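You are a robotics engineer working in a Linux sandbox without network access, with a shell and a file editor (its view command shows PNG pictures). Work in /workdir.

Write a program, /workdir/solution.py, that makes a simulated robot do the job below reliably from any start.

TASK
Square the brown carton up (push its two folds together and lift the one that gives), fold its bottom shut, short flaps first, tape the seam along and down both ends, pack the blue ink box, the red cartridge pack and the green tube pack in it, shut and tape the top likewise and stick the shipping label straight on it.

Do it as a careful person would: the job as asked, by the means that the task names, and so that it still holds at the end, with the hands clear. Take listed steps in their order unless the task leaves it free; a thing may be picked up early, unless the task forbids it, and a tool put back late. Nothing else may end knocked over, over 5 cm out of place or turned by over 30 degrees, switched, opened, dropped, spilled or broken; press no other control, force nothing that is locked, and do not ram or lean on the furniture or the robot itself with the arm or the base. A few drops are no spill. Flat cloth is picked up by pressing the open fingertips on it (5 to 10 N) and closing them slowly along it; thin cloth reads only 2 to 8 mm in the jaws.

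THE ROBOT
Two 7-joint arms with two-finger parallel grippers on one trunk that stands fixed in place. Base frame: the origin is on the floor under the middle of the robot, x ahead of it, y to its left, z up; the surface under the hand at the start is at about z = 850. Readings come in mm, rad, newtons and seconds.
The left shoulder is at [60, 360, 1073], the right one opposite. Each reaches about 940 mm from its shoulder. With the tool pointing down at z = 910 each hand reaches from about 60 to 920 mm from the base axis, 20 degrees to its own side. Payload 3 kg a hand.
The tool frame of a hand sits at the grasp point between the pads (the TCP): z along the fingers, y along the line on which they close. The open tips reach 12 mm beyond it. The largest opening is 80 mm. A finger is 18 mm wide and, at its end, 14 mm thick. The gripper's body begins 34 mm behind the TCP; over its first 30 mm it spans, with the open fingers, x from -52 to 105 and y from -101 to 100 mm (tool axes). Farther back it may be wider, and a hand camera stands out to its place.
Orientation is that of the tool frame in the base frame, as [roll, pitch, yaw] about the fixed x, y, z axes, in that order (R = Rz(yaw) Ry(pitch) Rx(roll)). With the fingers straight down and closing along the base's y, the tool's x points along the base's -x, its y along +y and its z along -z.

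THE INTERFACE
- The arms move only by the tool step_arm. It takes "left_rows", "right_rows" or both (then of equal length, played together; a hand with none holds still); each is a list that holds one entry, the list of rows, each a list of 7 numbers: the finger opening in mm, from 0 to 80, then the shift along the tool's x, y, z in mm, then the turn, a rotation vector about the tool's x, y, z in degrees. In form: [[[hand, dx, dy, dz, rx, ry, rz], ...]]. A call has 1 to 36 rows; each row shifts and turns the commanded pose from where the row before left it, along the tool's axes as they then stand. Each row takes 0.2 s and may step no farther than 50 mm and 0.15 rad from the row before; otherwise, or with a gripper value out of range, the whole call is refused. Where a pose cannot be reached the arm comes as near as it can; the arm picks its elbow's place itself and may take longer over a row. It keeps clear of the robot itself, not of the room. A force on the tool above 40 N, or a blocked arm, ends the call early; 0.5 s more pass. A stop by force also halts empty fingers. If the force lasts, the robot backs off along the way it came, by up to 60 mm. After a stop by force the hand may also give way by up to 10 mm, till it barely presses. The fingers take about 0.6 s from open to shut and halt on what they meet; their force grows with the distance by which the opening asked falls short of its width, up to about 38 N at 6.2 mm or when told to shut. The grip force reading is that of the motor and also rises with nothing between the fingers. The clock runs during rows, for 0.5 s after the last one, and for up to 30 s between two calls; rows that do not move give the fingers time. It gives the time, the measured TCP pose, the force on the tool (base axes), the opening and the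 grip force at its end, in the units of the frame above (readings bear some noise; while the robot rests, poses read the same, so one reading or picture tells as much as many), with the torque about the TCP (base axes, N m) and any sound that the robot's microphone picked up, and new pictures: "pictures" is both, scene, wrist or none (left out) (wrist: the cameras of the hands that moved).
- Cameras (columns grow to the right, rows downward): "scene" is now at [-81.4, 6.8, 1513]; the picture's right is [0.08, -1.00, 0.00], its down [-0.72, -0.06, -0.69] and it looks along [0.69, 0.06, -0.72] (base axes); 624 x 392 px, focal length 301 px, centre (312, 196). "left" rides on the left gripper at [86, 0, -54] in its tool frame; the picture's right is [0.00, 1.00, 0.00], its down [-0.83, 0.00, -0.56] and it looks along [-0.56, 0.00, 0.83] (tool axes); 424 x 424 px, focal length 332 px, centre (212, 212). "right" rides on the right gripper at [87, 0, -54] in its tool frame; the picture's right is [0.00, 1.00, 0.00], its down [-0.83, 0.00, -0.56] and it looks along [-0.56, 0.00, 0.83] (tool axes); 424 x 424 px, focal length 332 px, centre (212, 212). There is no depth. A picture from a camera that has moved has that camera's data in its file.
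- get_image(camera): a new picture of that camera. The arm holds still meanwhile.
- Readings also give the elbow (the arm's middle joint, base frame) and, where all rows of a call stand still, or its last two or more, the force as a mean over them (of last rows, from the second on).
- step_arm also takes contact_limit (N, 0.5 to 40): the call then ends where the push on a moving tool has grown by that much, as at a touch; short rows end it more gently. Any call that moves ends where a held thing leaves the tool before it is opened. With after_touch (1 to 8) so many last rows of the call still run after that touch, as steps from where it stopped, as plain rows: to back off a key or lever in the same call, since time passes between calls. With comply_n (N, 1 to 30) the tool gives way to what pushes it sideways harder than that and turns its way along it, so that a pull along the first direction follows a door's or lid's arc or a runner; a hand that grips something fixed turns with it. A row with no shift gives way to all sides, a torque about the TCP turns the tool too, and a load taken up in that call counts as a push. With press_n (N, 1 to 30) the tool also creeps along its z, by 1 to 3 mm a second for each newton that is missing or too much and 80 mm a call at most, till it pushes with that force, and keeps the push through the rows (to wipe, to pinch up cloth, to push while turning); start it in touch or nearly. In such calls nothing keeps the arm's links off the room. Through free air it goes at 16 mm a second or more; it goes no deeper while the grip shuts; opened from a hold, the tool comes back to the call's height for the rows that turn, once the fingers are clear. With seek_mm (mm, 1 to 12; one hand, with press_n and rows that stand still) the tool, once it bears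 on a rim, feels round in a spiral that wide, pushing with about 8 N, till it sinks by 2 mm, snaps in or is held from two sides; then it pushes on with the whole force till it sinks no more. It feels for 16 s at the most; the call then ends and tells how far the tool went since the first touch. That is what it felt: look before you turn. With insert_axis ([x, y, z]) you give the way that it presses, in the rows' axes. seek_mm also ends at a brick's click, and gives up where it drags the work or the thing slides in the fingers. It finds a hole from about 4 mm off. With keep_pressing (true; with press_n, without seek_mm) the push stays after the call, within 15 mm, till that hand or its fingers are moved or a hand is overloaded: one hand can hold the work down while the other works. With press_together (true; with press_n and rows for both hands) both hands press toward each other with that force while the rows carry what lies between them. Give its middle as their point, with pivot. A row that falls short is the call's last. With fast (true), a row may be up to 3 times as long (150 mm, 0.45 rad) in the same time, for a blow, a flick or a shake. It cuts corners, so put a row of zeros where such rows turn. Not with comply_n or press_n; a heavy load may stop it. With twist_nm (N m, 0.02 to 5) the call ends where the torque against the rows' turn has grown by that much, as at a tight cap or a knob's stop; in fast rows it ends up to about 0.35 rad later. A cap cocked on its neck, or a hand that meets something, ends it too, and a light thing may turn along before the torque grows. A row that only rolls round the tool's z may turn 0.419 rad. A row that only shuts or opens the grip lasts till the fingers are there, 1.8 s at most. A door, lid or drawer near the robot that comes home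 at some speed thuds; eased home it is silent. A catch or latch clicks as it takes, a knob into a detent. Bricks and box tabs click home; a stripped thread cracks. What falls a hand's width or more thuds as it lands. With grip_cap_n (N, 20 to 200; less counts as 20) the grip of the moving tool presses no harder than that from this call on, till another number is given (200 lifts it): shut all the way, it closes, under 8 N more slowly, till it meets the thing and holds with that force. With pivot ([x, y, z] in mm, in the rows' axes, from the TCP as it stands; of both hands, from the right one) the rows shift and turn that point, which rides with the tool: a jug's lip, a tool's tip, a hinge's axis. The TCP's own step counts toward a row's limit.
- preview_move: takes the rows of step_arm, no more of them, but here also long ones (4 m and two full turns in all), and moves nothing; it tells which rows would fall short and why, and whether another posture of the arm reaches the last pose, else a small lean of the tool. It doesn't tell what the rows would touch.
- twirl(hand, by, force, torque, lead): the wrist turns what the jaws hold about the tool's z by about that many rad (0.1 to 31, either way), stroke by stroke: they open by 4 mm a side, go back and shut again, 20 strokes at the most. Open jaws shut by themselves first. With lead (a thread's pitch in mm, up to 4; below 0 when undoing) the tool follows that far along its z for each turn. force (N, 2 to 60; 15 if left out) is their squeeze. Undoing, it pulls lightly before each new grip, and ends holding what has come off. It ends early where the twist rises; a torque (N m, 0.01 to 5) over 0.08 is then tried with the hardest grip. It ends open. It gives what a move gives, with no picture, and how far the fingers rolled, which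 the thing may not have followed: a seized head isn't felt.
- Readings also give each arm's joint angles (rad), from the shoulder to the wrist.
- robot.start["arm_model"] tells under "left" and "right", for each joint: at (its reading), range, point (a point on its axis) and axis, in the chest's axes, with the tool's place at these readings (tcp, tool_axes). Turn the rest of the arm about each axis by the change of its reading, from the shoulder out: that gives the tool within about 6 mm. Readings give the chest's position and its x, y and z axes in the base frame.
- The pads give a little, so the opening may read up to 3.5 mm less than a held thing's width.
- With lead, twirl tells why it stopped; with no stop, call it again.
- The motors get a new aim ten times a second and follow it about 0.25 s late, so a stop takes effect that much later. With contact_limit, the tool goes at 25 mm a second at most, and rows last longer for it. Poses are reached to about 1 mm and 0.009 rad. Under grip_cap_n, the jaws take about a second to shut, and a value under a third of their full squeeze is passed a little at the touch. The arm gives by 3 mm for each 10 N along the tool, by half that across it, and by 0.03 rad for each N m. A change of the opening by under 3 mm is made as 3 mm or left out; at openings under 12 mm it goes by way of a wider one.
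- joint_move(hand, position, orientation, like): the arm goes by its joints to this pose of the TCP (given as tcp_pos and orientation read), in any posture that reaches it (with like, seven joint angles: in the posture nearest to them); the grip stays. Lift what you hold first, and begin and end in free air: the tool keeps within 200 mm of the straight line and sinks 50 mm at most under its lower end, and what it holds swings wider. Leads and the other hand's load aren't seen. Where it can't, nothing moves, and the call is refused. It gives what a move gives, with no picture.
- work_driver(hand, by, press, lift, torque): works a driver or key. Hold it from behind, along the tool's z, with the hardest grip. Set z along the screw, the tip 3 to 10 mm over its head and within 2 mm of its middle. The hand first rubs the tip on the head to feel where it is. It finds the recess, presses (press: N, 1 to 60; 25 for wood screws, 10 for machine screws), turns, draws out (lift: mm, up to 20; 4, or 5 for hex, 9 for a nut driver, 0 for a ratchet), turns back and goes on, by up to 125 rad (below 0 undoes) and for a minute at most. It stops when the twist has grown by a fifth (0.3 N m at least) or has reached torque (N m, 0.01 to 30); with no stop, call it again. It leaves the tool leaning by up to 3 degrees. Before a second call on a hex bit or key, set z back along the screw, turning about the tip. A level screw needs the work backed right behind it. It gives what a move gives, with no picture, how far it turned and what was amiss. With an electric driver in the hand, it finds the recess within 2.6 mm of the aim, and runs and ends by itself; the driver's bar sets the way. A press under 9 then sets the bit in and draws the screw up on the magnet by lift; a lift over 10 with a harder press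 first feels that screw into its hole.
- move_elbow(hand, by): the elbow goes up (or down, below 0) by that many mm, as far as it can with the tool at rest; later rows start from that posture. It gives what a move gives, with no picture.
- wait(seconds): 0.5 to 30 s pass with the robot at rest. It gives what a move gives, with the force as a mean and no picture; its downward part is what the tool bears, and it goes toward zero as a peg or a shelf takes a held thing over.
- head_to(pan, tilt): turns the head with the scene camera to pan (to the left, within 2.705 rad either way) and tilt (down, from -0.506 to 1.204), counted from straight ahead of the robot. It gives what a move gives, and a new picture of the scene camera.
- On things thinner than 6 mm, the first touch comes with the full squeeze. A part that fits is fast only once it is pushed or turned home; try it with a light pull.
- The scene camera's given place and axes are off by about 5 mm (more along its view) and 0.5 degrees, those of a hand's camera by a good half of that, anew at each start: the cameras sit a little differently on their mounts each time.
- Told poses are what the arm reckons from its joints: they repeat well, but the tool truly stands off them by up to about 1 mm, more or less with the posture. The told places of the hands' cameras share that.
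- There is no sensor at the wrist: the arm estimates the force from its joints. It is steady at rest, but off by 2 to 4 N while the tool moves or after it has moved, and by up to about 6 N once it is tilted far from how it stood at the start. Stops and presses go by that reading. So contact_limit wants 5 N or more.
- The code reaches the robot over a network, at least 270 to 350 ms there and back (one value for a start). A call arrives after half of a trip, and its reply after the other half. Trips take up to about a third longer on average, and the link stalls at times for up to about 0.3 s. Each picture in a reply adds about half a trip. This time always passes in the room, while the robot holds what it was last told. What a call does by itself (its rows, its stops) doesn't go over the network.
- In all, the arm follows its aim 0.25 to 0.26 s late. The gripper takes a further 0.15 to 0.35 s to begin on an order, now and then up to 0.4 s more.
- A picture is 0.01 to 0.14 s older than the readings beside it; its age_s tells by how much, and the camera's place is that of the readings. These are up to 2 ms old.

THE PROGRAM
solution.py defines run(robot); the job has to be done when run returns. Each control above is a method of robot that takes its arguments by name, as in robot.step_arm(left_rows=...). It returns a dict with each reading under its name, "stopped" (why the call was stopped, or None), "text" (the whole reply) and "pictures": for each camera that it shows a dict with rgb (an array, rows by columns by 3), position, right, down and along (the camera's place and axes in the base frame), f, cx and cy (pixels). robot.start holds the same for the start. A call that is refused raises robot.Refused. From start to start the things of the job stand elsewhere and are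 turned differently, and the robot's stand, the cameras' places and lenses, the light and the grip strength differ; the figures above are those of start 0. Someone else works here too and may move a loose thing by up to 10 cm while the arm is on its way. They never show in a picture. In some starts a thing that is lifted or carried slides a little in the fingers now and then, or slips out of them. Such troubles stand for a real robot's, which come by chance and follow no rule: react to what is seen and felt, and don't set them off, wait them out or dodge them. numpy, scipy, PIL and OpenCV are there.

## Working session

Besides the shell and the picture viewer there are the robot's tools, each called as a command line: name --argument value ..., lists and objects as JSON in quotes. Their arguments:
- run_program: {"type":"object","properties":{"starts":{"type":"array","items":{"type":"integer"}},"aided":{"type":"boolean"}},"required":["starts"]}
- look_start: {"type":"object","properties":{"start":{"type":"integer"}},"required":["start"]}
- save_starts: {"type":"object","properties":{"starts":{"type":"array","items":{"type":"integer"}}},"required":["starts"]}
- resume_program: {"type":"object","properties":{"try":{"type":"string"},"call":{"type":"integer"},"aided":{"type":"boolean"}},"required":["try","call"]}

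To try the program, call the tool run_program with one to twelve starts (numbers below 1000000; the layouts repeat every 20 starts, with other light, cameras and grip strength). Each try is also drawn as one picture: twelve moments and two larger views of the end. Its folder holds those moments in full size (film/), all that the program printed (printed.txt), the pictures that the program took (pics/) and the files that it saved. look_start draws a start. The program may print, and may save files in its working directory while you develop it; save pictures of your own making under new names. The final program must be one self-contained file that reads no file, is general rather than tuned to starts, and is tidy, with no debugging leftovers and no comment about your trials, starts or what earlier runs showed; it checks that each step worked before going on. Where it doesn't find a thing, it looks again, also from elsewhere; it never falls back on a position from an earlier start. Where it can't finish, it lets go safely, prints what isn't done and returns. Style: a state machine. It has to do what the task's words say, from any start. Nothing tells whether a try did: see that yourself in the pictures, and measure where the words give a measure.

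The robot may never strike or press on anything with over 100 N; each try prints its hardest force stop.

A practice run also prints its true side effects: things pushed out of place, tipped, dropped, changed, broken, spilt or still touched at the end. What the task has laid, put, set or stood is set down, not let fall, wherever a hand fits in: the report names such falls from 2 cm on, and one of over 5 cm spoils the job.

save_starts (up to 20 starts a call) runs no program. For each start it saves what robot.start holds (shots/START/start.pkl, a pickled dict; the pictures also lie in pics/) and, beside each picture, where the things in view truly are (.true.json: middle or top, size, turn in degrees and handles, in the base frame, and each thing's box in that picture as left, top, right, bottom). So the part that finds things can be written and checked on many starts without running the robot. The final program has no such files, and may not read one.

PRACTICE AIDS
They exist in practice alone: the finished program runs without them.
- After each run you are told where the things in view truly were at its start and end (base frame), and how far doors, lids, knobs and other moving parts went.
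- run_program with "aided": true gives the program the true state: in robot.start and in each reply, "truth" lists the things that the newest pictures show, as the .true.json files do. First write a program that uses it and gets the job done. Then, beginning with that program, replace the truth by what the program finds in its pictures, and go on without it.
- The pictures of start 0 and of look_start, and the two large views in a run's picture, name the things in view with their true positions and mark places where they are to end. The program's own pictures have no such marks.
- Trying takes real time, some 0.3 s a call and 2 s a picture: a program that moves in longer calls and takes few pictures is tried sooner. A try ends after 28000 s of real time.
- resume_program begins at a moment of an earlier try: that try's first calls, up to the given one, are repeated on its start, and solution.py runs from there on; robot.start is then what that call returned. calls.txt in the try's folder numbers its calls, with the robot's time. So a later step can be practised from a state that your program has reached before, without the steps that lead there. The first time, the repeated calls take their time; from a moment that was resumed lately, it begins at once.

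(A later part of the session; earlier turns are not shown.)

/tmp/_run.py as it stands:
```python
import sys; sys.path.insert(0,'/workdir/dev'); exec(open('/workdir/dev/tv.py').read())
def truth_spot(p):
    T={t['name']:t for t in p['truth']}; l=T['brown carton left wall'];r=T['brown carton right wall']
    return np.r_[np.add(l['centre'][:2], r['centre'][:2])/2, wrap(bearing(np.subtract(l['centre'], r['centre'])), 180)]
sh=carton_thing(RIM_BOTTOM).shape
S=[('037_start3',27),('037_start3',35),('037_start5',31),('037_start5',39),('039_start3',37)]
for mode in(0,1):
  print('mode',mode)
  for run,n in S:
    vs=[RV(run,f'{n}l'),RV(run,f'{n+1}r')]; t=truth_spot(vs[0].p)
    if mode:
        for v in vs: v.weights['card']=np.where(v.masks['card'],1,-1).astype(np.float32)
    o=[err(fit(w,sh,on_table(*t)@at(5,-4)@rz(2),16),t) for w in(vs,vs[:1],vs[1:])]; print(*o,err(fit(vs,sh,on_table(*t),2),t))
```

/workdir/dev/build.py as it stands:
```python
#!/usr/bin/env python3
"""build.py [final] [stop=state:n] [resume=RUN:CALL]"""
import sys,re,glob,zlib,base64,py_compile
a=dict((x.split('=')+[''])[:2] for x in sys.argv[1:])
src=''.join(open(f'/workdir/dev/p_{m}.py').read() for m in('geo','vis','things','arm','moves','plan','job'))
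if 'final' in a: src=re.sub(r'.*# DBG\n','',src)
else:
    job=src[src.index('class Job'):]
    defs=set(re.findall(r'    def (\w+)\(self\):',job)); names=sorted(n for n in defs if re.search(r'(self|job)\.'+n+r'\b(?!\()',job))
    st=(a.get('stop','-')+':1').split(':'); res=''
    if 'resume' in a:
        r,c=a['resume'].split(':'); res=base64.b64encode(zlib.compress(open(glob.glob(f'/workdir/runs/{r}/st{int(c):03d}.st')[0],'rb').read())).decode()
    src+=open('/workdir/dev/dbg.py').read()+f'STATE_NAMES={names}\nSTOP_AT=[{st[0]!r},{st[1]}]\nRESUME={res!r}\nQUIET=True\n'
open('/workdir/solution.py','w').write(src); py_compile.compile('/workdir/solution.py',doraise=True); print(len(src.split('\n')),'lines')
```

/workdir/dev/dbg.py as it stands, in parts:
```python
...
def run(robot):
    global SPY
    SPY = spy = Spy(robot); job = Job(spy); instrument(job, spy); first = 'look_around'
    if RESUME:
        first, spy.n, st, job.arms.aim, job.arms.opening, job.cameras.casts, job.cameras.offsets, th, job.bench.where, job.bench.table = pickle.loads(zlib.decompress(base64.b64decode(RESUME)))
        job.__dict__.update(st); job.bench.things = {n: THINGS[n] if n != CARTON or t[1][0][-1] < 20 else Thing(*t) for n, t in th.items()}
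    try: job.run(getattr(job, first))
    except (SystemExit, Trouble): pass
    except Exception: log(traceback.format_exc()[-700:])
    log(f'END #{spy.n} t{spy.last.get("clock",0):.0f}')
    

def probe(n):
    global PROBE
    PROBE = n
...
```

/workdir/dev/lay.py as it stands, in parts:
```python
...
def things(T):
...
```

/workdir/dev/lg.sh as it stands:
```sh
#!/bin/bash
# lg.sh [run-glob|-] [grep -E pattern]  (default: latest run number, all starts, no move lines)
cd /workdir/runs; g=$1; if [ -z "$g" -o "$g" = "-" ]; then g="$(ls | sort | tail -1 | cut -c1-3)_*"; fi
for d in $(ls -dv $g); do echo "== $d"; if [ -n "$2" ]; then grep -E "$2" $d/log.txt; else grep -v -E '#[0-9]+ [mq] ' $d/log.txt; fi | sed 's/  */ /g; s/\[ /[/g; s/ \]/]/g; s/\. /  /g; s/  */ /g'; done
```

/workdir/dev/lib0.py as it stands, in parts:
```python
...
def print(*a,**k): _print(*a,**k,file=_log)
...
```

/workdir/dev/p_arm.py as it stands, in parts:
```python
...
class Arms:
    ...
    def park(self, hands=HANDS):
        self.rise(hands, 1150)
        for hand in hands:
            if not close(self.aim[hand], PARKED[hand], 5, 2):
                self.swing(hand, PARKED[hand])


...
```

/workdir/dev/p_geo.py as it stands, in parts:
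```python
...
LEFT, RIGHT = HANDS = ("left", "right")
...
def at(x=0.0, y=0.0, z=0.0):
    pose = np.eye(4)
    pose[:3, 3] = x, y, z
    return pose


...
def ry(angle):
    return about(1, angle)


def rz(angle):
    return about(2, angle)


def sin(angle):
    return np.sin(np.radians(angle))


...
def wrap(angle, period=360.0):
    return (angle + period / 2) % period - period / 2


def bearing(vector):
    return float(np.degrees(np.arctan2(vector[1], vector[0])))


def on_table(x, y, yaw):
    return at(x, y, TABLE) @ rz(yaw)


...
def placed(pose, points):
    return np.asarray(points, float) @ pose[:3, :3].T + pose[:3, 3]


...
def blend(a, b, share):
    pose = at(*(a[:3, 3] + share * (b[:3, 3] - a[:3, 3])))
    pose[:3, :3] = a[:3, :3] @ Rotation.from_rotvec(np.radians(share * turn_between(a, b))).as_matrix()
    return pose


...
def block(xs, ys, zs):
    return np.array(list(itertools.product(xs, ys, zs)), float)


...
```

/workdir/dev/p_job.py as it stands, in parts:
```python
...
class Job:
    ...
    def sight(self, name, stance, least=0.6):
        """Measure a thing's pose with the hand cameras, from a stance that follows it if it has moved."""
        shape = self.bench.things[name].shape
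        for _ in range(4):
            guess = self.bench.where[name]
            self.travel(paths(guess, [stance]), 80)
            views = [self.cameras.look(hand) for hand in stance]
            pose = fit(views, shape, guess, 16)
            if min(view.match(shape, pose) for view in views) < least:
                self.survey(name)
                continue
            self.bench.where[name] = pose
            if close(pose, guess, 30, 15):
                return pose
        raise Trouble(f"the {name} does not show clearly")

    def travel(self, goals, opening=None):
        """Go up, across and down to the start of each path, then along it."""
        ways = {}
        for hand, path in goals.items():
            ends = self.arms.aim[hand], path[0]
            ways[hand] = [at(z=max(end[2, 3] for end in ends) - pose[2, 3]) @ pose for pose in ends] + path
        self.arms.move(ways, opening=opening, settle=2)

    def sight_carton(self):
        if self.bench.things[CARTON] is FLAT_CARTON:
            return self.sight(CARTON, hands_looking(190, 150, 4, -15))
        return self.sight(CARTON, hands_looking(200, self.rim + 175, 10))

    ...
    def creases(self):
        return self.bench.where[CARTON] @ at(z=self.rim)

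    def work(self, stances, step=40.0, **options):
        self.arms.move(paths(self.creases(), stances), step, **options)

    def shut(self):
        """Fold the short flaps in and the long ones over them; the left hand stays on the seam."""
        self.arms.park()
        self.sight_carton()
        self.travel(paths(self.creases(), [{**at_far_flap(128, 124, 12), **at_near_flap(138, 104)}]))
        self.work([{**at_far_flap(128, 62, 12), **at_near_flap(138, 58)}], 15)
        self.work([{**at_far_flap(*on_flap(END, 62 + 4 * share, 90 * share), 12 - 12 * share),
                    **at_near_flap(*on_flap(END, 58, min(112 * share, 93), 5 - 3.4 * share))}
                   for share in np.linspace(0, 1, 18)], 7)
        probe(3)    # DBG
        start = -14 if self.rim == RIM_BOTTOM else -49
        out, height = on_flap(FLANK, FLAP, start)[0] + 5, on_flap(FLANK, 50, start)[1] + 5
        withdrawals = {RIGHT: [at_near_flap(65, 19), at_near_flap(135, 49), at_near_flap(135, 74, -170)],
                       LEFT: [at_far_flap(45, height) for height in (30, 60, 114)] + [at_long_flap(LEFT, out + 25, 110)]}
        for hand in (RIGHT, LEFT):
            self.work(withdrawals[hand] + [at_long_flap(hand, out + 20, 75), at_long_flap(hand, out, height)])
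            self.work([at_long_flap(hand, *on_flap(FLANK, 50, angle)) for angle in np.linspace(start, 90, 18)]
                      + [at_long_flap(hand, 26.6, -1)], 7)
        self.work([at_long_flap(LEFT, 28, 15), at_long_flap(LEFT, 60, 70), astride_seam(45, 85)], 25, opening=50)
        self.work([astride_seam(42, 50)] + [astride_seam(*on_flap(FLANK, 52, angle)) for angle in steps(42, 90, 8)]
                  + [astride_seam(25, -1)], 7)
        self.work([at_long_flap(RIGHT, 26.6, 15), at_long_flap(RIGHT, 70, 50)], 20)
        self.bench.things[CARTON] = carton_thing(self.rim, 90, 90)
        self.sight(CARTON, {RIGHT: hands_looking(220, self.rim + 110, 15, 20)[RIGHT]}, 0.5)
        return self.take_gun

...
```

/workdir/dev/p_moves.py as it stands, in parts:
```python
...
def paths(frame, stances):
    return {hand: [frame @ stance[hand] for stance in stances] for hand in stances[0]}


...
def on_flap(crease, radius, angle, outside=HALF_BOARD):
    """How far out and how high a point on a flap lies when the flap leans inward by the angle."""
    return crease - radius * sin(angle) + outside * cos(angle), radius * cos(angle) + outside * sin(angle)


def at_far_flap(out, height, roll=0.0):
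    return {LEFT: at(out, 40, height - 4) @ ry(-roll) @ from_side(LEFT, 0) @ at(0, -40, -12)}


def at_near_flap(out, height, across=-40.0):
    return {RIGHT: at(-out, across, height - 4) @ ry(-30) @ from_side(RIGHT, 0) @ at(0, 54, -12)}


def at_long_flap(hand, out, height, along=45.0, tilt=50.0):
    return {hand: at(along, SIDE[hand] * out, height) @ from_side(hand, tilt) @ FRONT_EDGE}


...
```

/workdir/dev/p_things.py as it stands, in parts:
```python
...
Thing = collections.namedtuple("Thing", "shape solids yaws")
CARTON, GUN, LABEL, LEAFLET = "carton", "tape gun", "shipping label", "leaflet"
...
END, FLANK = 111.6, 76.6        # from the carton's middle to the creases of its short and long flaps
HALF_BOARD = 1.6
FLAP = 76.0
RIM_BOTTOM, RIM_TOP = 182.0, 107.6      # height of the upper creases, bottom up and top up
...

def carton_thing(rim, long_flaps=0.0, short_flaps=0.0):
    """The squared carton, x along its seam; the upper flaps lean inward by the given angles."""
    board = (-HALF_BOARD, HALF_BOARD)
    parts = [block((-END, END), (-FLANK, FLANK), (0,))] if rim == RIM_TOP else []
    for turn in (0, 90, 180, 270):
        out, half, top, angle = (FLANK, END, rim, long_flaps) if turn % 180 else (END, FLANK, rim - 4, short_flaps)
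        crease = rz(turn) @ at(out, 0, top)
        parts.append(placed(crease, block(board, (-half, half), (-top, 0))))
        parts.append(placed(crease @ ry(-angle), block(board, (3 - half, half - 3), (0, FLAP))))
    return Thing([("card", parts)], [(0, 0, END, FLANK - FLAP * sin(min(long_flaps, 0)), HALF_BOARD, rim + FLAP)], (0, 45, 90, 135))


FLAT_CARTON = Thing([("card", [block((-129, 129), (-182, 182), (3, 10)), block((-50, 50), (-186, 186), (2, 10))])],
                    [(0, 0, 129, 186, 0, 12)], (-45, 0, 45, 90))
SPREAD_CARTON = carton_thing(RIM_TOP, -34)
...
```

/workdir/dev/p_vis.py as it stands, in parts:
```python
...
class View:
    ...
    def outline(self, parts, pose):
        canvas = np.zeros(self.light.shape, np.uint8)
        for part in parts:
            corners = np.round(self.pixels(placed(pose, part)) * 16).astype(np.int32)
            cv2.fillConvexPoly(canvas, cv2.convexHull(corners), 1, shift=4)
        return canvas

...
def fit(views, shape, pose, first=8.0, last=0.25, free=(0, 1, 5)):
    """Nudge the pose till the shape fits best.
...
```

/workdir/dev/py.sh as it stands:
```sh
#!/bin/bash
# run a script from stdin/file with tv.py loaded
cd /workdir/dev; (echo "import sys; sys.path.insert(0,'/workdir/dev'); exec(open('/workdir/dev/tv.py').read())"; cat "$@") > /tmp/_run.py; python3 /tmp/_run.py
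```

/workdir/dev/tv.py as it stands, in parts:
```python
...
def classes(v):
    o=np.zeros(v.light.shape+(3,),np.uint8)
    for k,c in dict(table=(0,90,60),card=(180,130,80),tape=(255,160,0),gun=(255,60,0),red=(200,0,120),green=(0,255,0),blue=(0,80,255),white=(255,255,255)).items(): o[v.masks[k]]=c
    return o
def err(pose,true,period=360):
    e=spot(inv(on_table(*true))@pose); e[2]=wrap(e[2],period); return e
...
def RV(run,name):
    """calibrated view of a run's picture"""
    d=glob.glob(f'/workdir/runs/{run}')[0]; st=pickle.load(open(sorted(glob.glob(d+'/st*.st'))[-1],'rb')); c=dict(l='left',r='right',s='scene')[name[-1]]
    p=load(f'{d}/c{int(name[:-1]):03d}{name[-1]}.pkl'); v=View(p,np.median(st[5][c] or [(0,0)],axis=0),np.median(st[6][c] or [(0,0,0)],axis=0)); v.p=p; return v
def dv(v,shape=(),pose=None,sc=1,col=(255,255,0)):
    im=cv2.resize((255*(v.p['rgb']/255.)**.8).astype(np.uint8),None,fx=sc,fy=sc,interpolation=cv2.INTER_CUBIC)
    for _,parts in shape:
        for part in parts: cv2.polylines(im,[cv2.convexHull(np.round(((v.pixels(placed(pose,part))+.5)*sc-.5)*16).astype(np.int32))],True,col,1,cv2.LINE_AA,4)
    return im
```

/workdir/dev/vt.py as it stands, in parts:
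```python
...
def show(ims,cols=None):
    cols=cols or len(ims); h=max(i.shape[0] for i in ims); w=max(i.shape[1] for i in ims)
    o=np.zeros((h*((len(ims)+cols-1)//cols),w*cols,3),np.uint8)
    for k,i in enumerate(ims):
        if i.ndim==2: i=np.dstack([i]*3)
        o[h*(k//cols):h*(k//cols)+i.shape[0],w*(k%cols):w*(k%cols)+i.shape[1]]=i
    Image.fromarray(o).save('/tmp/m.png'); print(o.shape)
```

```bash
cd /workdir && ls runs | tail -8 && dev/lg.sh 039_start3 | head -70; cat dev/s1.py; cat dev/e15.py
```

```text
036_start36
036_start37
036_start38
036_start39
037_start3
037_start5
038_start3
039_start3
== 039_start3
SHUT #33 t88
 #38 sight carton [550 -25.7 -9.2] err [-3 5.8 0.3] bw=92 rw=88 lw=88 
 #43 P0/16 [548.5 -27.5 -1.8] fbf=-1 lbf=89 rbf=89 rw=91 bbf=-1 lw=91 bw=89 btf=1 [1 0 4] [0 2 -4]
 #45 P3/16 [548.5 -27 -1.5] fbf=-1 lbf=89 rbf=89 bbf=-1 lw=91 bw=89 rw=91 btf=1 [0 2 5] [0 2 -4]
 #47 P6/16 [548.5 -27.5 -1.8] fbf=-1 lbf=89 rbf=89 bbf=-1 lw=91 bw=89 rw=91 btf=1 [-1 0 5] [2 0 -3]
 #49 P9/16 [548.5 -27.5 -1.8] fbf=-1 lbf=89 bbf=-1 rbf=89 lw=91 bw=89 rw=91 btf=1 [0 0 5] [1 -1 -2]
 #51 P12/16 [548.5 -27 -2.1] fbf=-1 lbf=89 bbf=-1 rbf=89 lw=91 bw=89 rw=91 btf=1 [-1 1 5] [2 -1 0]
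 #53 P15/16 [548 -27.5 -1.8] fbf=-1 bbf=-1 lbf=89 rbf=89 lw=91 bw=89 rw=91 btf=1 [1 2 4] [1 -2 -3]
 #55 P0/20 [548 -26.5 -1.8] bbf=5 fbf=-1 lbf=89 rbf=89 bw=89 lw=91 rw=91 btf=1 [0 2 4] [1 -4 -1]
 #57 P3/20 [549.5 -21.5 -2.3] bbf=13 fbf=-1 lbf=90 rbf=90 bw=88 lw=92 rw=92 ftf=2 btf=1 [0 4 4] [1 -6 0]
 #59 P6/20 [551.5 -10.5 -2.8] bbf=16 fbf=-1 lbf=89 rbf=89 bw=88 lw=92 rw=92 ftf=7 btf=1 [1 3 4] [0 -6 2]
 #61 P9/20 [551.5 -10.5 -2.8] bbf=32 fbf=-1 lbf=89 rbf=89 bw=88 lw=92 rw=92 ftf=7 btf=1 [1 2 4] [1 -4 6]
 #63 P12/20 [551.5 -9 -2.6] bbf=38 fbf=-1 lbf=90 rbf=90 bw=88 lw=92 rw=92 ftf=8 [2 5 2] [-5 -7 24]
 #64 T stops so far: 1, the hardest at 48 N
 #64 T stopped in row 3 (right hand): the force on the tool passed its limit at 48 N (the readings are from after the stop); the commanded pose is now the measured one
 #65 P15/20 [552.5 -6 -3.1] bbf=35 fbf=-1 lbf=89 rbf=89 bw=88 lw=92 rw=92 ftf=8 [-2 4 4] [2 -6 -1]
TROUBLE shut stopped in row 3 (right hand): the force on the tool passed its limit at 48 N (the readings are from after the stop); the commanded pose is now the me
 S bbf=36 fbf=-1 lbf=89 rbf=89 bw=88 lw=92 rw=92 ftf=8 
END #66 t0
def square(b):
    RL=tipped(1,4); RR=tipped(-1,6); loc=[-9,0,12]; x=523
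    b.go(left=[([x,160,1000],RL,16),(at([x,145,868],RL,loc),)],right=[([x,-255,1000],RR,16),(at([x,-245,868],RR,loc),)],quiet=True)
    b.go(left=[(at([x,140,853],RL,loc),),(at([x,128,853],RL,loc),)],right=[(at([x,-240,858.3],RR,loc),),(at([x,-228,858.3],RR,loc),)],step=3)
    def cen(a,psi):
        return 853.5+110*np.sin(np.radians(psi))+75*np.sin(np.radians(a-psi))
    prev=np.array([550,-50,cen(2,0),2,0,0,0,87,83,7])
    for k,n in [([550,-50,cen(10,0),10,0,0,0,91,79,7],5),([550,-50,cen(20,0),20,0,0,0,96,74,5],5),([550,-50,cen(35,12)+5,35,12,0,0,75,65,3],8),([540,-40,1015,55,27.5,0,0,20,20,2],20),
          ([530,-30,1025,70,35,45,0,20,20,2],12),([520,-20,1000,90,45,90,0,20,20,2],12),([520,-20,980,115,57.5,90,0,30,10,2],10),([520,-20,979,130,65,90,0,40,0,2],6),([520,-20,979,100,50,90,0,30,10,2],10),([520,-20,983,80,45,90,0,30,10,2],8)]:
        w=[folds(x[:3],*x[3:],dz=.5,e=-27) for x in lerp(prev,k,n)]; prev=k
        b.go(left=[x[0] for x in w],right=[x[1] for x in w],quiet=True)
    b.go(left=[(b.cmd['left'][0]+[0,20,170],)],right=[(b.cmd['right'][0]+[0,-20,170],)]); b.st('a0')
def turn(b,goal):
    c,F=cframe(b); yaw=np.degrees(np.arctan2(F[1,0],F[0,0]))
    def hands(x,y,yaw,half,z):
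        F=rot([0,0,1],yaw); o=[]
        for s in(1,-1):
            R=lean(-s*F[:,1],60); o.append((at(np.array([x,y,z])+s*half*F[:,1],R,[-9,0,12]),R,80))
        return o
    def do(w,**k): w=[hands(*x) for x in w]; b.go(left=[x[0] for x in w],right=[x[1] for x in w],**k)
    do([(c[0],c[1],yaw,110,1160),(c[0],c[1],yaw,110,1005),(c[0],c[1],yaw,90,1005)]); do([(c[0],c[1],yaw,76,1005)],step=3)
    do(lerp((c[0],c[1],yaw,76,1008),(*goal,76,1008),10)+[(*goal,76,1005)]); do([(*goal,90,1005)],step=4); do([(*goal,130,1160)]); b.st('a1')
def shut(b,zh):
    c,F=cframe(b); c[2]=zh; print(c,F[:,0]*100)
    W=lambda *p: c+F@np.array(p,float); ex,ey=F[:,0],F[:,1]
    RH=lean(-ey,0)
    def arc(h,z0,r,a): a=np.radians(a); return h-r*np.sin(a)+1.6*np.cos(a), z0+r*np.cos(a)+1.6*np.sin(a)
    def H(x,z): return (at(W(x,35,z),RH,[0,40*np.sign(RH[:,1]@ex),12]),RH,80)
    def N(x,z,t): R=lean(ex,t); return (at(W(-x,-35,z),R,[9,0,12]),R,0)
    b.go(left=[H(130,110)],right=[(W(-170,-130,130),lean(ex+ey,60),0),N(150,100,70)])
    b.go(left=[H(130,46)],right=[N(140,36,70)],step=15)
    L=[];Rr=[]
    for a in range(-10,91,8):
        L.append(H(*arc(111.6,-4,48,min(a,85)))); x,z=arc(111.6,-4,40-max(a,0)/90*14,a*1.1); Rr.append(N(x+max(0,6-a*.3),z,70))
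    b.go(left=L[:7],right=Rr[:7],step=6); b.st('a2')
    b.go(left=L[7:],right=Rr[7:],step=6); b.st('a3')
    b.go(left=[H(55,6),H(40,6),H(40,-5)],step=6); b.st('a4')
    def S(y,z,t=65,x=45): R=lean(ey,t); return (at(W(x,-y,z),R,[9,0,12]),R,0)
    b.go(right=[N(120,15,70),N(160,30,70),(W(-160,-160,50),lean(ex+ey,65)),S(120,50,x=50)])
    b.go(right=[S(arc(76.6,0,48-a/5,a)[0]+max(0,8-a*.3),arc(76.6,0,48-a/5,a)[1],x=50) for a in range(-10,87,8)],step=6); b.st('a5')
    def T(y,z,t=20): R=lean(ex,t); return (at(W(-85,y,z),R,[9,25,12]),R,50)
    b.go(left=[H(40,110)],step=15); b.st('a6')
    b.go(left=[T(100,110),T(100,50)])
    b.go(left=[T(*arc(76.6,0,51.6,a)) for a in range(-14,91,8)]+[T(25,-2)],step=6); b.st('a7')
    b.go(right=[S(70,30,x=50),S(150,100,x=50)]); b.st('a8'); b.st('a9','left')
def shut(b,B,out=0):
    def H(x,z,t=0): return B([x,40,z],rot([0,1,0],-t)@lean([0,-1,0],0),[0,40,12],80)
    def N(x,z,y=-40): return B([-x,y,z],rot([0,1,0],-30)@lean([0,1,0],0),[0,-54,12],80)
    q=lambda: print('   Q',b.last['left_joint angles'],b.last['right_joint angles'])
    b.go(left=[H(128,120,12)],right=[N(138,100)],quiet=True); q()
    b.go(left=[H(128,58,12)],right=[N(138,54)],step=15,quiet=True); q()
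    A=range(0,103,6)
    b.go(left=[H(*arc(111.6,-4,62+a/25,a*.88),12*(1-a/102)) for a in A],right=[N(*arc(111.6,-4,58,min(a*1.1,93),5-a/30)) for a in A],step=7); b.st('a4'); q()
    def S(y,z): return B([45,-y,z],lean([0,1,0],50),[9,0,12],80)
    a0=-out-14; y0,z0=arc(76.6,0,76,a0)
    b.go(right=[N(65,15),N(135,45),N(135,70,-170),S(y0+25,75),S(y0+5,arc(76.6,0,50,a0)[1]+5)],quiet=True); q()
    b.go(right=[S(*arc(76.6,0,50,a)) for a in list(range(a0,90,7))+[90]]+[S(26.6,0)],step=7); b.st('a5'); q()
    def T(y,z,g=50): return B([-85,y,z],lean([1,0,0],20),[9,g/2,12],g)
    b.go(left=[H(45,110)],step=20,quiet=True); b.go(left=[T(y0+8,110,80),T(y0+8,z0-15,80)],quiet=True); q()
    b.go(left=[T(arc(76.6,0,56,a)[0],max(z0-15,arc(76.6,0,56,a)[1]) if a<-20 else arc(76.6,0,56,a)[1],80) for a in range(a0,0,7)]+[T(*arc(76.6,0,56-a/20,a),max(50,80-a)) for a in range(0,91,6)]+[T(25,-1)],step=7); q()
    b.go(right=[S(26.6,15),S(70,40),S(150,100)],step=20,quiet=True); b.st('a9','left'); b.st('a8')
def run(robot):
    b=Bot(robot); b.st(); B=Box(*tframe(b),957.6)
    b.go(right=[([450,-300,1180],DOWN)])
    shut(b,B,35); B=Box(*tframe(b),957.6); tape(b,B); b.st('t')
```

```bash
cd /workdir && ls runs/039_start3 | head -30; cat dev/ttube.py; cat > /tmp/a.py <<'E'
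ims=[]
for n in('37l','38r'):
    v=RV('039_start3',n); T={t['name']:t for t in v.p['truth']}
    if n=='37l':
        for k,t in T.items():
            if 'carton' in k: print(k,{a:b for a,b in t.items() if a not in('name','box')})
    ims.append(dv(v,carton_thing(RIM_BOTTOM).shape,on_table(553,-31.5,-9.5),2))
show(ims)
E
dev/py.sh /tmp/a.py
```

```text
c037l.pkl
c037l.png
c038r.pkl
c038r.png
c043s.pkl
c043s.png
c045s.pkl
c045s.png
c047s.pkl
c047s.png
c049s.pkl
c049s.png
c051s.pkl
c051s.png
c053s.pkl
c053s.png
c055s.pkl
c055s.png
c057s.pkl
c057s.png
c059s.pkl
c059s.png
c061s.pkl
c061s.png
c063s.pkl
c063s.png
c065s.pkl
c065s.png
c066s.pkl
c066s.png
def truth_spot(p):
    T={t['name']:t for t in p['truth']}; l=T['brown carton left wall'];r=T['brown carton right wall']
    return np.r_[np.add(l['centre'][:2], r['centre'][:2])/2, wrap(bearing(np.subtract(l['centre'], r['centre'])), 180)]
sh=carton_thing(RIM_BOTTOM).shape
S=[('037_start3',27),('037_start3',35),('037_start5',31),('037_start5',39),('039_start3',37)]
for mode in(0,1):
  print('mode',mode)
  for run,n in S:
    vs=[RV(run,f'{n}l'),RV(run,f'{n+1}r')]; t=truth_spot(vs[0].p)
    if mode:
        for v in vs: v.weights['card']=np.where(v.masks['card'],1,-1).astype(np.float32)
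    o=[err(fit(w,sh,on_table(*t)@at(5,-4)@rz(2),16),t) for w in(vs,vs[:1],vs[1:])]; print(*o,err(fit(vs,sh,on_table(*t),2),t))
brown carton {'centre': [568.0, 44.0, 979.0], 'size': [220.0, 106.0, 4.0], 'yaw': 170.0, 'tilt': 90, 'foot_top_z': [926.0, 1032.0]}
brown carton inside {'top': [555.0, -31.0, 1026.0], 'size': [208.0, 138.0], 'yaw': 170.0}
brown carton front bottom flap {'centre': [568.0, 44.0, 1070.0], 'handles': [[603.0, 38.0, 1100.0]], 'moves': 'turns', 'axis': [0.99, -0.17, 0.0], 'pivot': [568.0, 44.0, 1032.0], 'now': 0.1, 'shut_open': [90.0, 0.0]}
brown carton back bottom flap {'centre': [538.0, -107.0, 1070.0], 'handles': [[503.0, -101.0, 1100.0]], 'moves': 'turns', 'axis': [-0.99, 0.17, 0.0], 'pivot': [538.0, -107.0, 1032.0], 'now': 0.0, 'shut_open': [90.0, 0.0]}
brown carton back wall {'centre': [538.0, -107.0, 979.0], 'moves': 'turns', 'axis': [0.0, 0.0, 1.0], 'pivot': [430.0, -86.0, 979.0], 'now': 91.7, 'shut_open': [90.0, 0.0]}
brown carton right bottom flap {'centre': [443.0, -12.0, 1066.0], 'handles': [[447.0, 11.0, 1096.0]], 'moves': 'turns', 'axis': [0.2, 0.98, 0.0], 'pivot': [443.0, -12.0, 1028.0], 'now': -0.0, 'shut_open': [90.0, 0.0]}
brown carton left bottom flap {'centre': [663.0, -50.0, 1066.0], 'handles': [[659.0, -73.0, 1096.0]], 'moves': 'turns', 'axis': [-0.2, -0.98, 0.0], 'pivot': [663.0, -50.0, 1028.0], 'now': 0.0, 'shut_open': [90.0, 0.0]}
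brown carton right wall {'centre': [443.0, -13.0, 979.0], 'moves': 'turns', 'axis': [0.0, 0.0, 1.0], 'pivot': [459.0, 61.0, 979.0], 'now': 88.3, 'shut_open': [90.0, 0.0]}
brown carton left wall {'centre': [663.0, -50.0, 979.0], 'moves': 'turns', 'axis': [0.0, 0.0, 1.0], 'pivot': [647.0, -123.0, 979.0], 'now': 88.3, 'shut_open': [90.0, 0.0]}
brown carton front top flap {'centre': [568.0, 44.0, 888.0], 'handles': [[568.0, 44.0, 858.0]], 'moves': 'turns', 'axis': [-0.99, 0.17, 0.0], 'pivot': [568.0, 44.0, 926.0], 'now': 0.2, 'shut_open': [90.0, 0.0]}
brown carton back top flap {'centre': [538.0, -107.0, 888.0], 'handles': [[538.0, -107.0, 858.0]], 'moves': 'turns', 'axis': [0.99, -0.17, 0.0], 'pivot': [538.0, -107.0, 926.0], 'now': 0.0, 'shut_open': [90.0, 0.0]}
(848, 1696, 3)
```

View /tmp/m.png

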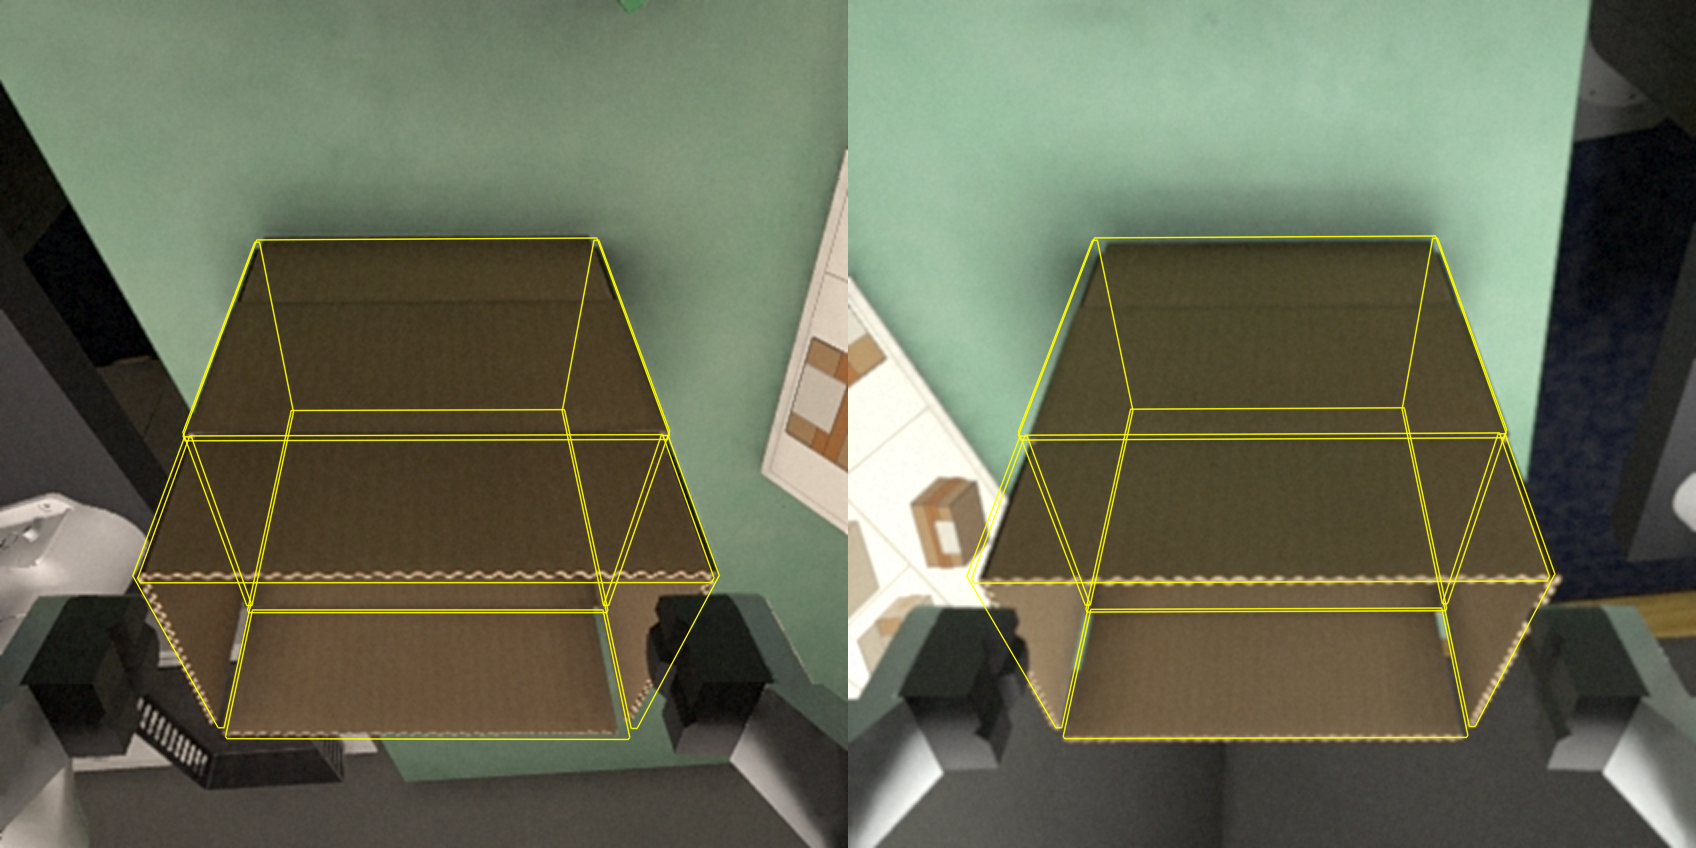

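```bash
cd /workdir && cat > /tmp/a.py <<'E'
ims=[]
for n in('37l','38r'):
    v=RV('039_start3',n); c=classes(v); o=v.outline(carton_thing(RIM_BOTTOM).shape[0][1],on_table(553,-31.5,-9.5))
    cv2.drawContours(c,cv2.findContours(o,cv2.RETR_EXTERNAL,cv2.CHAIN_APPROX_NONE)[0],-1,(255,255,0),1); ims.append(c)
    for r in (112,116,118,120,122,124,126,130,140,160,200,250): print(n,r,v.p['rgb'][r,212],np.round(v.hue[r,205:220].mean(0)*100))
show(ims)
E
dev/py.sh /tmp/a.py
```

```text
37l 112 [68 79 62] [-18. -23.]
37l 116 [66 77 61] [-16. -23.]
37l 118 [41 43 28] [ -7. -34.]
37l 120 [38 32 17] [ 12. -53.]
37l 122 [40 34 18] [ 14. -52.]
37l 124 [44 38 21] [ 14. -53.]
37l 126 [45 37 19] [ 14. -53.]
37l 130 [49 43 22] [ 14. -53.]
37l 140 [52 43 23] [ 14. -55.]
37l 160 [49 40 20] [ 16. -52.]
37l 200 [54 41 23] [ 22. -48.]
37l 250 [54 40 25] [ 22. -46.]
38r 112 [79 99 81] [-16. -22.]
38r 116 [73 92 76] [-17. -22.]
38r 118 [69 86 72] [-16. -21.]
38r 120 [51 62 47] [-12. -27.]
38r 122 [32 33 18] [  4. -49.]
38r 124 [39 36 19] [ 11. -55.]
38r 126 [46 41 23] [ 12. -53.]
38r 130 [48 45 23] [ 12. -53.]
38r 140 [59 53 32] [ 13. -52.]
38r 160 [56 50 28] [ 12. -54.]
38r 200 [59 51 29] [ 15. -52.]
38r 250 [61 55 34] [ 15. -50.]
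(424, 848, 3)
```

View /tmp/m.png

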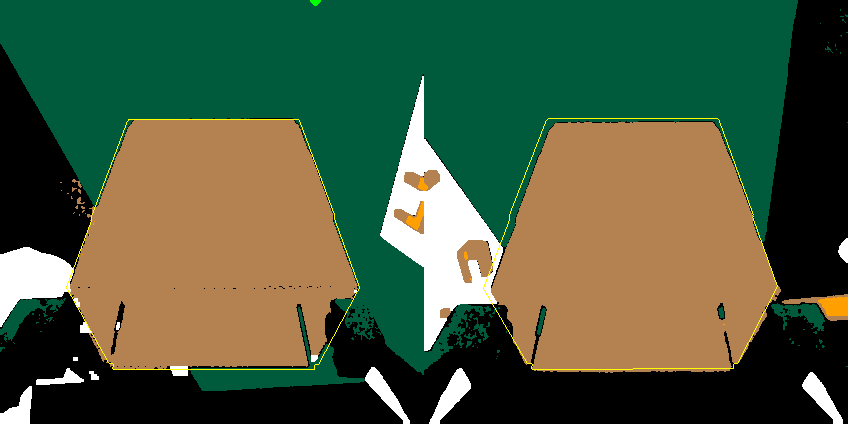

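```bash
cd /workdir && cat > dev/ttube.py <<'E'
def truth_spot(p):
    T={t['name']:t for t in p['truth']}; l=T['brown carton left wall'];r=T['brown carton right wall']
    return np.r_[np.add(l['centre'][:2], r['centre'][:2])/2, wrap(bearing(np.subtract(l['centre'], r['centre'])), 180)]
sh=carton_thing(RIM_BOTTOM).shape
S=[('037_start3',27),('037_start3',35),('037_start5',31),('037_start5',39),('039_start3',37)]
for dil,w,bl in((1,-.1,0),(3,-.1,0),(5,-.1,0),(3,-1,3),(5,-1,3),(5,-.6,3),(7,-1,3)):
  E=[[],[],[]]
  for run,n in S:
    vs=[RV(run,f'{n}l'),RV(run,f'{n+1}r')]; t=truth_spot(vs[0].p)
    for v in vs:
        m=cv2.dilate(v.masks['card'].astype(np.uint8),cv2.getStructuringElement(cv2.MORPH_ELLIPSE,(dil,dil)))>0
        W=np.where(m,1,np.where(v.masks['table'],-1,w)).astype(np.float32); v.weights['card']=cv2.GaussianBlur(W,(0,0),bl) if bl else W
    for e,u in zip(E,(vs,vs[:1],vs[1:])): e.append(err(fit(u,sh,on_table(*t)@at(5,-4)@rz(2),16),t))
  print(dil,w,bl,*[f'{np.mean(e,0)}{np.abs(e).max(0)}' for e in E])
E
dev/py.sh dev/ttube.py
```

```text
cat: dev/ttube.py: No such file or directory
```

```bash
cd /workdir && dev/py.sh ttube.py
```

```text
1 -0.1 0 [-2.4  2.9 -0.8][4.2 5.7 1.4] [-0.2 -1.7 -0.4][2.1 2.9 1.3] [-2.6  5.4 -1.2][3.5 7.5 2.5]
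3 -0.1 0 [-2.   2.  -0.4][3.2 3.7 1.1] [-0.4 -0.6 -0.8][2.  2.  1.7] [-2.6  4.8 -0.8][3.  6.8 1.2]
5 -0.1 0 [-1.3  1.4 -0.7][1.9 3.2 2.1] [ 0.3  0.6 -0.1][2.5 2.3 0.8] [-2.6  2.5 -0.8][3.2 4.7 1.5]
3 -1 3 [-1.3  1.9 -1.3][2.2 3.7 2.1] [-0.1 -1.4 -0.5][2.1 2.5 1.1] [-2.3  4.3 -0.7][2.7 6.8 2.1]
5 -1 3 [-1.2  1.6 -1.2][2.2 3.7 2.1] [-0.1  0.2 -0.6][2.1 1.4 1.2] [-2.4  3.5 -0.4][2.9 5.7 1.7]
5 -0.6 3 [-1.4  1.6 -1.3][2.2 3.5 2.8] [-0.2  0.5 -0.8][2.1 1.9 1.4] [-2.6  3.3 -0.3][3.  6.2 1. ]
7 -1 3 [-1.2  1.5 -1. ][2.  3.  2.3] [ 0.1  1.3 -0.1][2.4 2.7 0.8] [-2.5  1.8 -0.2][2.9 3.4 1.2]
```

```bash
cd /workdir && cat > dev/ttube.py <<'E'
def truth_spot(p):
    T={t['name']:t for t in p['truth']}; l=T['brown carton left wall'];r=T['brown carton right wall']
    return np.r_[np.add(l['centre'][:2], r['centre'][:2])/2, wrap(bearing(np.subtract(l['centre'], r['centre'])), 180)]
def ct(rim,s,long_flaps=0,short_flaps=0):
    parts=[]
    for turn in (0, 90, 180, 270):
        out, half, top, angle = (FLANK, END, rim, long_flaps) if turn % 180 else (END, FLANK, rim - 4, short_flaps)
        crease = rz(turn) @ at(out-s, 0, top)
        parts.append(placed(crease, block((0,), (s-half, half-s), (s+2-top, 0))))
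        parts.append(placed(crease @ ry(-angle), block((0,), (s+1 - half, half - s-1), (0, FLAP-s))))
    return [('card',parts)]
S=[('037_start3',27),('037_start3',35),('037_start5',31),('037_start5',39),('039_start3',37)]
for s,w in((0,-.1),(1,-.1),(2,-.1),(1,-.5),(2,-.5)):
  E=[[],[],[]]; sh=ct(182,s)
  for run,n in S:
    vs=[RV(run,f'{n}l'),RV(run,f'{n+1}r')]; t=truth_spot(vs[0].p)
    for v in vs:
        v.weights['card']=np.where(v.masks['card'],1,np.where(v.masks['table'],-1,w)).astype(np.float32)
    for e,u in zip(E,(vs,vs[:1],vs[1:])): e.append(err(fit(u,sh,on_table(*t)@at(5,-4)@rz(2),16),t))
  print(s,w,*[f'{np.mean(e,0)}{np.abs(e).max(0)}' for e in E])
E
dev/py.sh ttube.py
```

```text
0 -0.1 [-1.6  2.  -1. ][2.7 3.7 2.6] [-0.3  0.7 -0. ][2.5 2.9 0.6] [-2.8  3.8 -0.6][3.  5.6 1.2]
1 -0.1 [-1.4  1.5 -1.2][2.4 3.7 2.8] [0.4 1.7 0.3][2.7 3.9 0.7] [-2.8  1.2 -0.3][3.9 3.5 1.7]
2 -0.1 [-1.   1.3 -1.5][1.4 2.7 2.7] [0.7 3.6 0.3][2.3 4.6 1.2] [-2.8 -1.3 -0. ][3.2 4.3 0.3]
1 -0.5 [-1.3  1.7 -1.5][2.3 4.1 2.6] [0.4 1.2 0.1][2.7 2.4 0.6] [-2.9  1.5  0.1][3.5 3.1 1.4]
2 -0.5 [-1.   1.5 -1.5][1.4 2.7 2.4] [0.7 3.4 0.2][2.7 5.4 0.9] [-2.7 -0.8 -0.2][3.  4.  1.5]
```

```bash
cd /workdir && python3 - <<'E'
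import re
p='dev/p_things.py'; s=open(p).read()
a=s.index('def carton_thing'); b=s.index('FLAT_CARTON =')
s=s[:a]+'''def carton_thing(rim, long_flaps=0.0, short_flaps=0.0):
    """The squared carton, x along its seam; the upper flaps lean inward by the given angles."""
    parts = [block((1 - END, END - 1), (1 - FLANK, FLANK - 1), (3,))] if rim == RIM_TOP else []
    for turn in (0, 90, 180, 270):
        out, half, top, angle = (FLANK, END, rim, long_flaps) if turn % 180 else (END, FLANK, rim - 4, short_flaps)
        crease = rz(turn) @ at(out - 1, 0, top)
        parts.append(placed(crease, block((0,), (1 - half, half - 1), (3 - top, 0))))
        parts.append(placed(crease @ ry(-angle), block((0,), (2 - half, half - 2), (0, FLAP - 1))))
    room = (0, 0, END, FLANK - FLAP * sin(min(long_flaps, 0)), HALF_BOARD, rim + FLAP)
    return Thing([("card", parts)], [room], (0, 45, 90, 135))


'''+s[b:]
open(p,'w').write(s)
p='dev/p_job.py'; s=open(p).read()
s=s.replace('''            pose = fit(views, shape, guess, 16)
''','''            poses = [fit([view], shape, guess, 16) for view in views]
            pose = blend(poses[0], poses[-1], 0.5)
''')
a=s.index('    def shut(self):'); b=s.index('        self.work([at_long_flap(LEFT, 28, 15)')
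s=s[:a]+'''    def shut(self):
        """Fold the short flaps in and the long ones over them; the left hand stays on the seam."""
        self.arms.park()
        self.sight_carton()
        self.travel(paths(self.creases(), [{**at_far_flap(128, 124, 12), **at_near_flap(138, 104)}]))
        self.work([{**at_far_flap(128, 72, 12), **at_near_flap(138, 72)}], 15)
        probe(3)    # DBG
        self.work([{**at_far_flap(*on_flap(END, np.interp(share, (0, 0.4, 1), (72, 60, 66)), 90 * share), 12 - 12 * share),
                    **at_near_flap(*on_flap(END, max(58, 72 - 40 * share), min(112 * share, 93), 5 - 3.4 * share))}
                   for share in np.linspace(0, 1, 18)], 7)
        withdrawals = {RIGHT: [at_near_flap(65, 19), at_near_flap(135, 49), at_near_flap(135, 74, -170)],
                       LEFT: [at_far_flap(45, height) for height in (30, 60, 114)] + [at_long_flap(LEFT, 125, 110)]}
        for hand in (RIGHT, LEFT):
            probe(0)    # DBG
            self.work(withdrawals[hand] + [at_long_flap(hand, 120, 75)])
            probe(3)    # DBG
            self.work([at_long_flap(hand, *on_flap(FLANK, max(50, 69 - angle / 3), angle)) for angle in range(-12, 91, 6)]
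                      + [at_long_flap(hand, 26.6, -1)], 7)
'''+s[b:]
s=s.replace('''        self.bench.things[CARTON] = carton_thing(self.rim, 90, 90)
''','''        probe(0)    # DBG
        self.bench.things[CARTON] = carton_thing(self.rim, 90, 90)
''')
open(p,'w').write(s)
p='dev/dbg.py'; s=open(p).read()
s=s.replace("else Thing(*t) for n, t in th.items()}","else rebuilt(t) for n, t in th.items()}")
s+='''
def rebuilt(t):
    rim = t[1][0][-1] - FLAP; rim = RIM_BOTTOM if rim > 150 else RIM_TOP
    return SPREAD_CARTON if t[1][0][3] > 80 else carton_thing(rim) if max(p[:, 2].max() for p in t[0][0][1]) > rim + 30 else carton_thing(rim, 90, 90)
'''
open(p,'w').write(s)
E
dev/build.py resume=038_start3:33 stop=take_gun:1
```

```text
1179 lines
```

resume_program --try "038_start3" --call 33 --aided true

```text
start 3: the program ran to its end; ended at 201 s after 93 calls; force stops 0; side effects: ord carton back bottom is still touched; ord carton front bottom is still touched; picture: runs/040_start3/film.png
truly, at the start (base frame, mm): brown carton middle [550.0, 25.0, 852.0], turned -90.0 degrees; blue ink box middle [702.0, 375.0, 872.0], turned -84.0 degrees; brown carton inside top [503.0, 25.0, 928.0], turned -90.0 degrees; red cartridge pack middle [567.0, 374.0, 867.0], turned -171.0 degrees; green tube pack middle [716.0, 210.0, 863.0], turned -143.0 degrees; shipping label middle [575.0, -490.0, 925.0], turned -90.0 degrees; brown carton back top flap middle [641.0, -125.0, 861.0], turned to 0.0 degrees (shut 90.0, open 0.0); brown carton back wall middle [550.0, -125.0, 861.0], turned to 178.0 degrees (shut 90.0, open 0.0); red tape gun middle [569.0, -351.0, 879.0], turned 10.0 degrees; brown carton back bottom flap middle [459.0, -125.0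, 861.0], turned to 0.0 degrees (shut 90.0, open 0.0); brown carton front top flap middle [641.0, 25.0, 852.0], turned to 0.0 degrees (shut 90.0, open 0.0); brown carton left top flap middle [637.0, 60.0, 858.0], turned to 0.0 degrees (shut 90.0, open 0.0); carton leaflet middle [919.0, -20.0, 983.0], turned -90.0 degrees; brown carton left wall middle [550.0, 60.0, 858.0], turned to 2.0 degrees (shut 90.0, open 0.0); brown carton front bottom flap middle [459.0, 25.0, 852.0], turned to 0.0 degrees (shut 90.0, open 0.0); label feeder middle [601.0, -490.0, 887.0], turned -90.0 degrees
truly, at the end (base frame, mm): brown carton middle [555.0, 45.0, 979.0], turned 171.0 degrees; blue ink box middle [702.0, 375.0, 872.0], turned -84.0 degrees; brown carton inside top [544.0, -30.0, 1026.0], turned 171.0 degrees; red cartridge pack middle [567.0, 374.0, 867.0], turned -171.0 degrees; green tube pack middle [716.0, 210.0, 863.0], turned -143.0 degrees; shipping label middle [575.0, -490.0, 925.0], turned -90.0 degrees; brown carton right bottom flap middle [471.0, -19.0, 1028.0], turned to 89.6 degrees (shut 90.0, open 0.0); brown carton right wall middle [434.0, -14.0, 979.0], turned to 90.4 degrees (shut 90.0, open 0.0); brown carton front bottom flap middle [549.0, 8.0, 1033.0], turned to 88.6 degrees (shut 90.0, open 0.0); brown carton back bottom flap middle [539.0, -69.0, 1033.0], turned to 88.8 degrees (shut 90.0, open 0.0); brown carton back wall middle [533.0, -107.0, 979.0], turned to 89.6 degrees (shut 90.0, open 0.0); brown carton left bottom flap middle [617.0, -42.0, 1028.0], turned to 89.6 degrees (shut 90.0, open 0.0); brown carton right top flap middle [434.0, -14.0, 891.0], turned to -0.0 degrees (shut 90.0, open 0.0); brown carton front top flap middle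 [555.0, 45.0, 888.0], turned to 0.4 degrees (shut 90.0, open 0.0); brown carton back top flap middle [533.0, -106.0, 888.0], turned to 0.9 degrees (shut 90.0, open 0.0); brown carton left wall middle [655.0, -47.0, 979.0], turned to 90.4 degrees (shut 90.0, open 0.0)
truly, parts that move: brown carton back top flap turns from 90 (shut) to 0 (open) degrees: 0 at the start, 0 to 2 on the way, 0.9 at the end; brown carton back wall turns from 90 (shut) to 0 (open) degrees: 178 at the start, 89.3 to 178 on the way, 89.6 at the end; brown carton back bottom flap turns from 90 (shut) to 0 (open) degrees: 0 at the start, 0 to 90.2 on the way, 88.8 at the end; brown carton front top flap turns from 90 (shut) to 0 (open) degrees: 0 at the start, -0.7 to 0.7 on the way, 0.4 at the end; brown carton left top flap turns from 90 (shut) to 0 (open) degrees: 0 at the start, 0 to 0 on the way, 0 at the end; brown carton left wall turns from 90 (shut) to 0 (open) degrees: 2 at the start, 2 to 90.7 on the way, 90.4 at the end; brown carton front bottom flap turns from 90 (shut) to 0 (open) degrees: 0 at the start, 0 to 90 on the way, 88.6 at the end; brown carton right bottom flap turns from 90 (shut) to 0 (open) degrees: -0 at the start, -0 to 101.1 on the way, 89.6 at the end
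```

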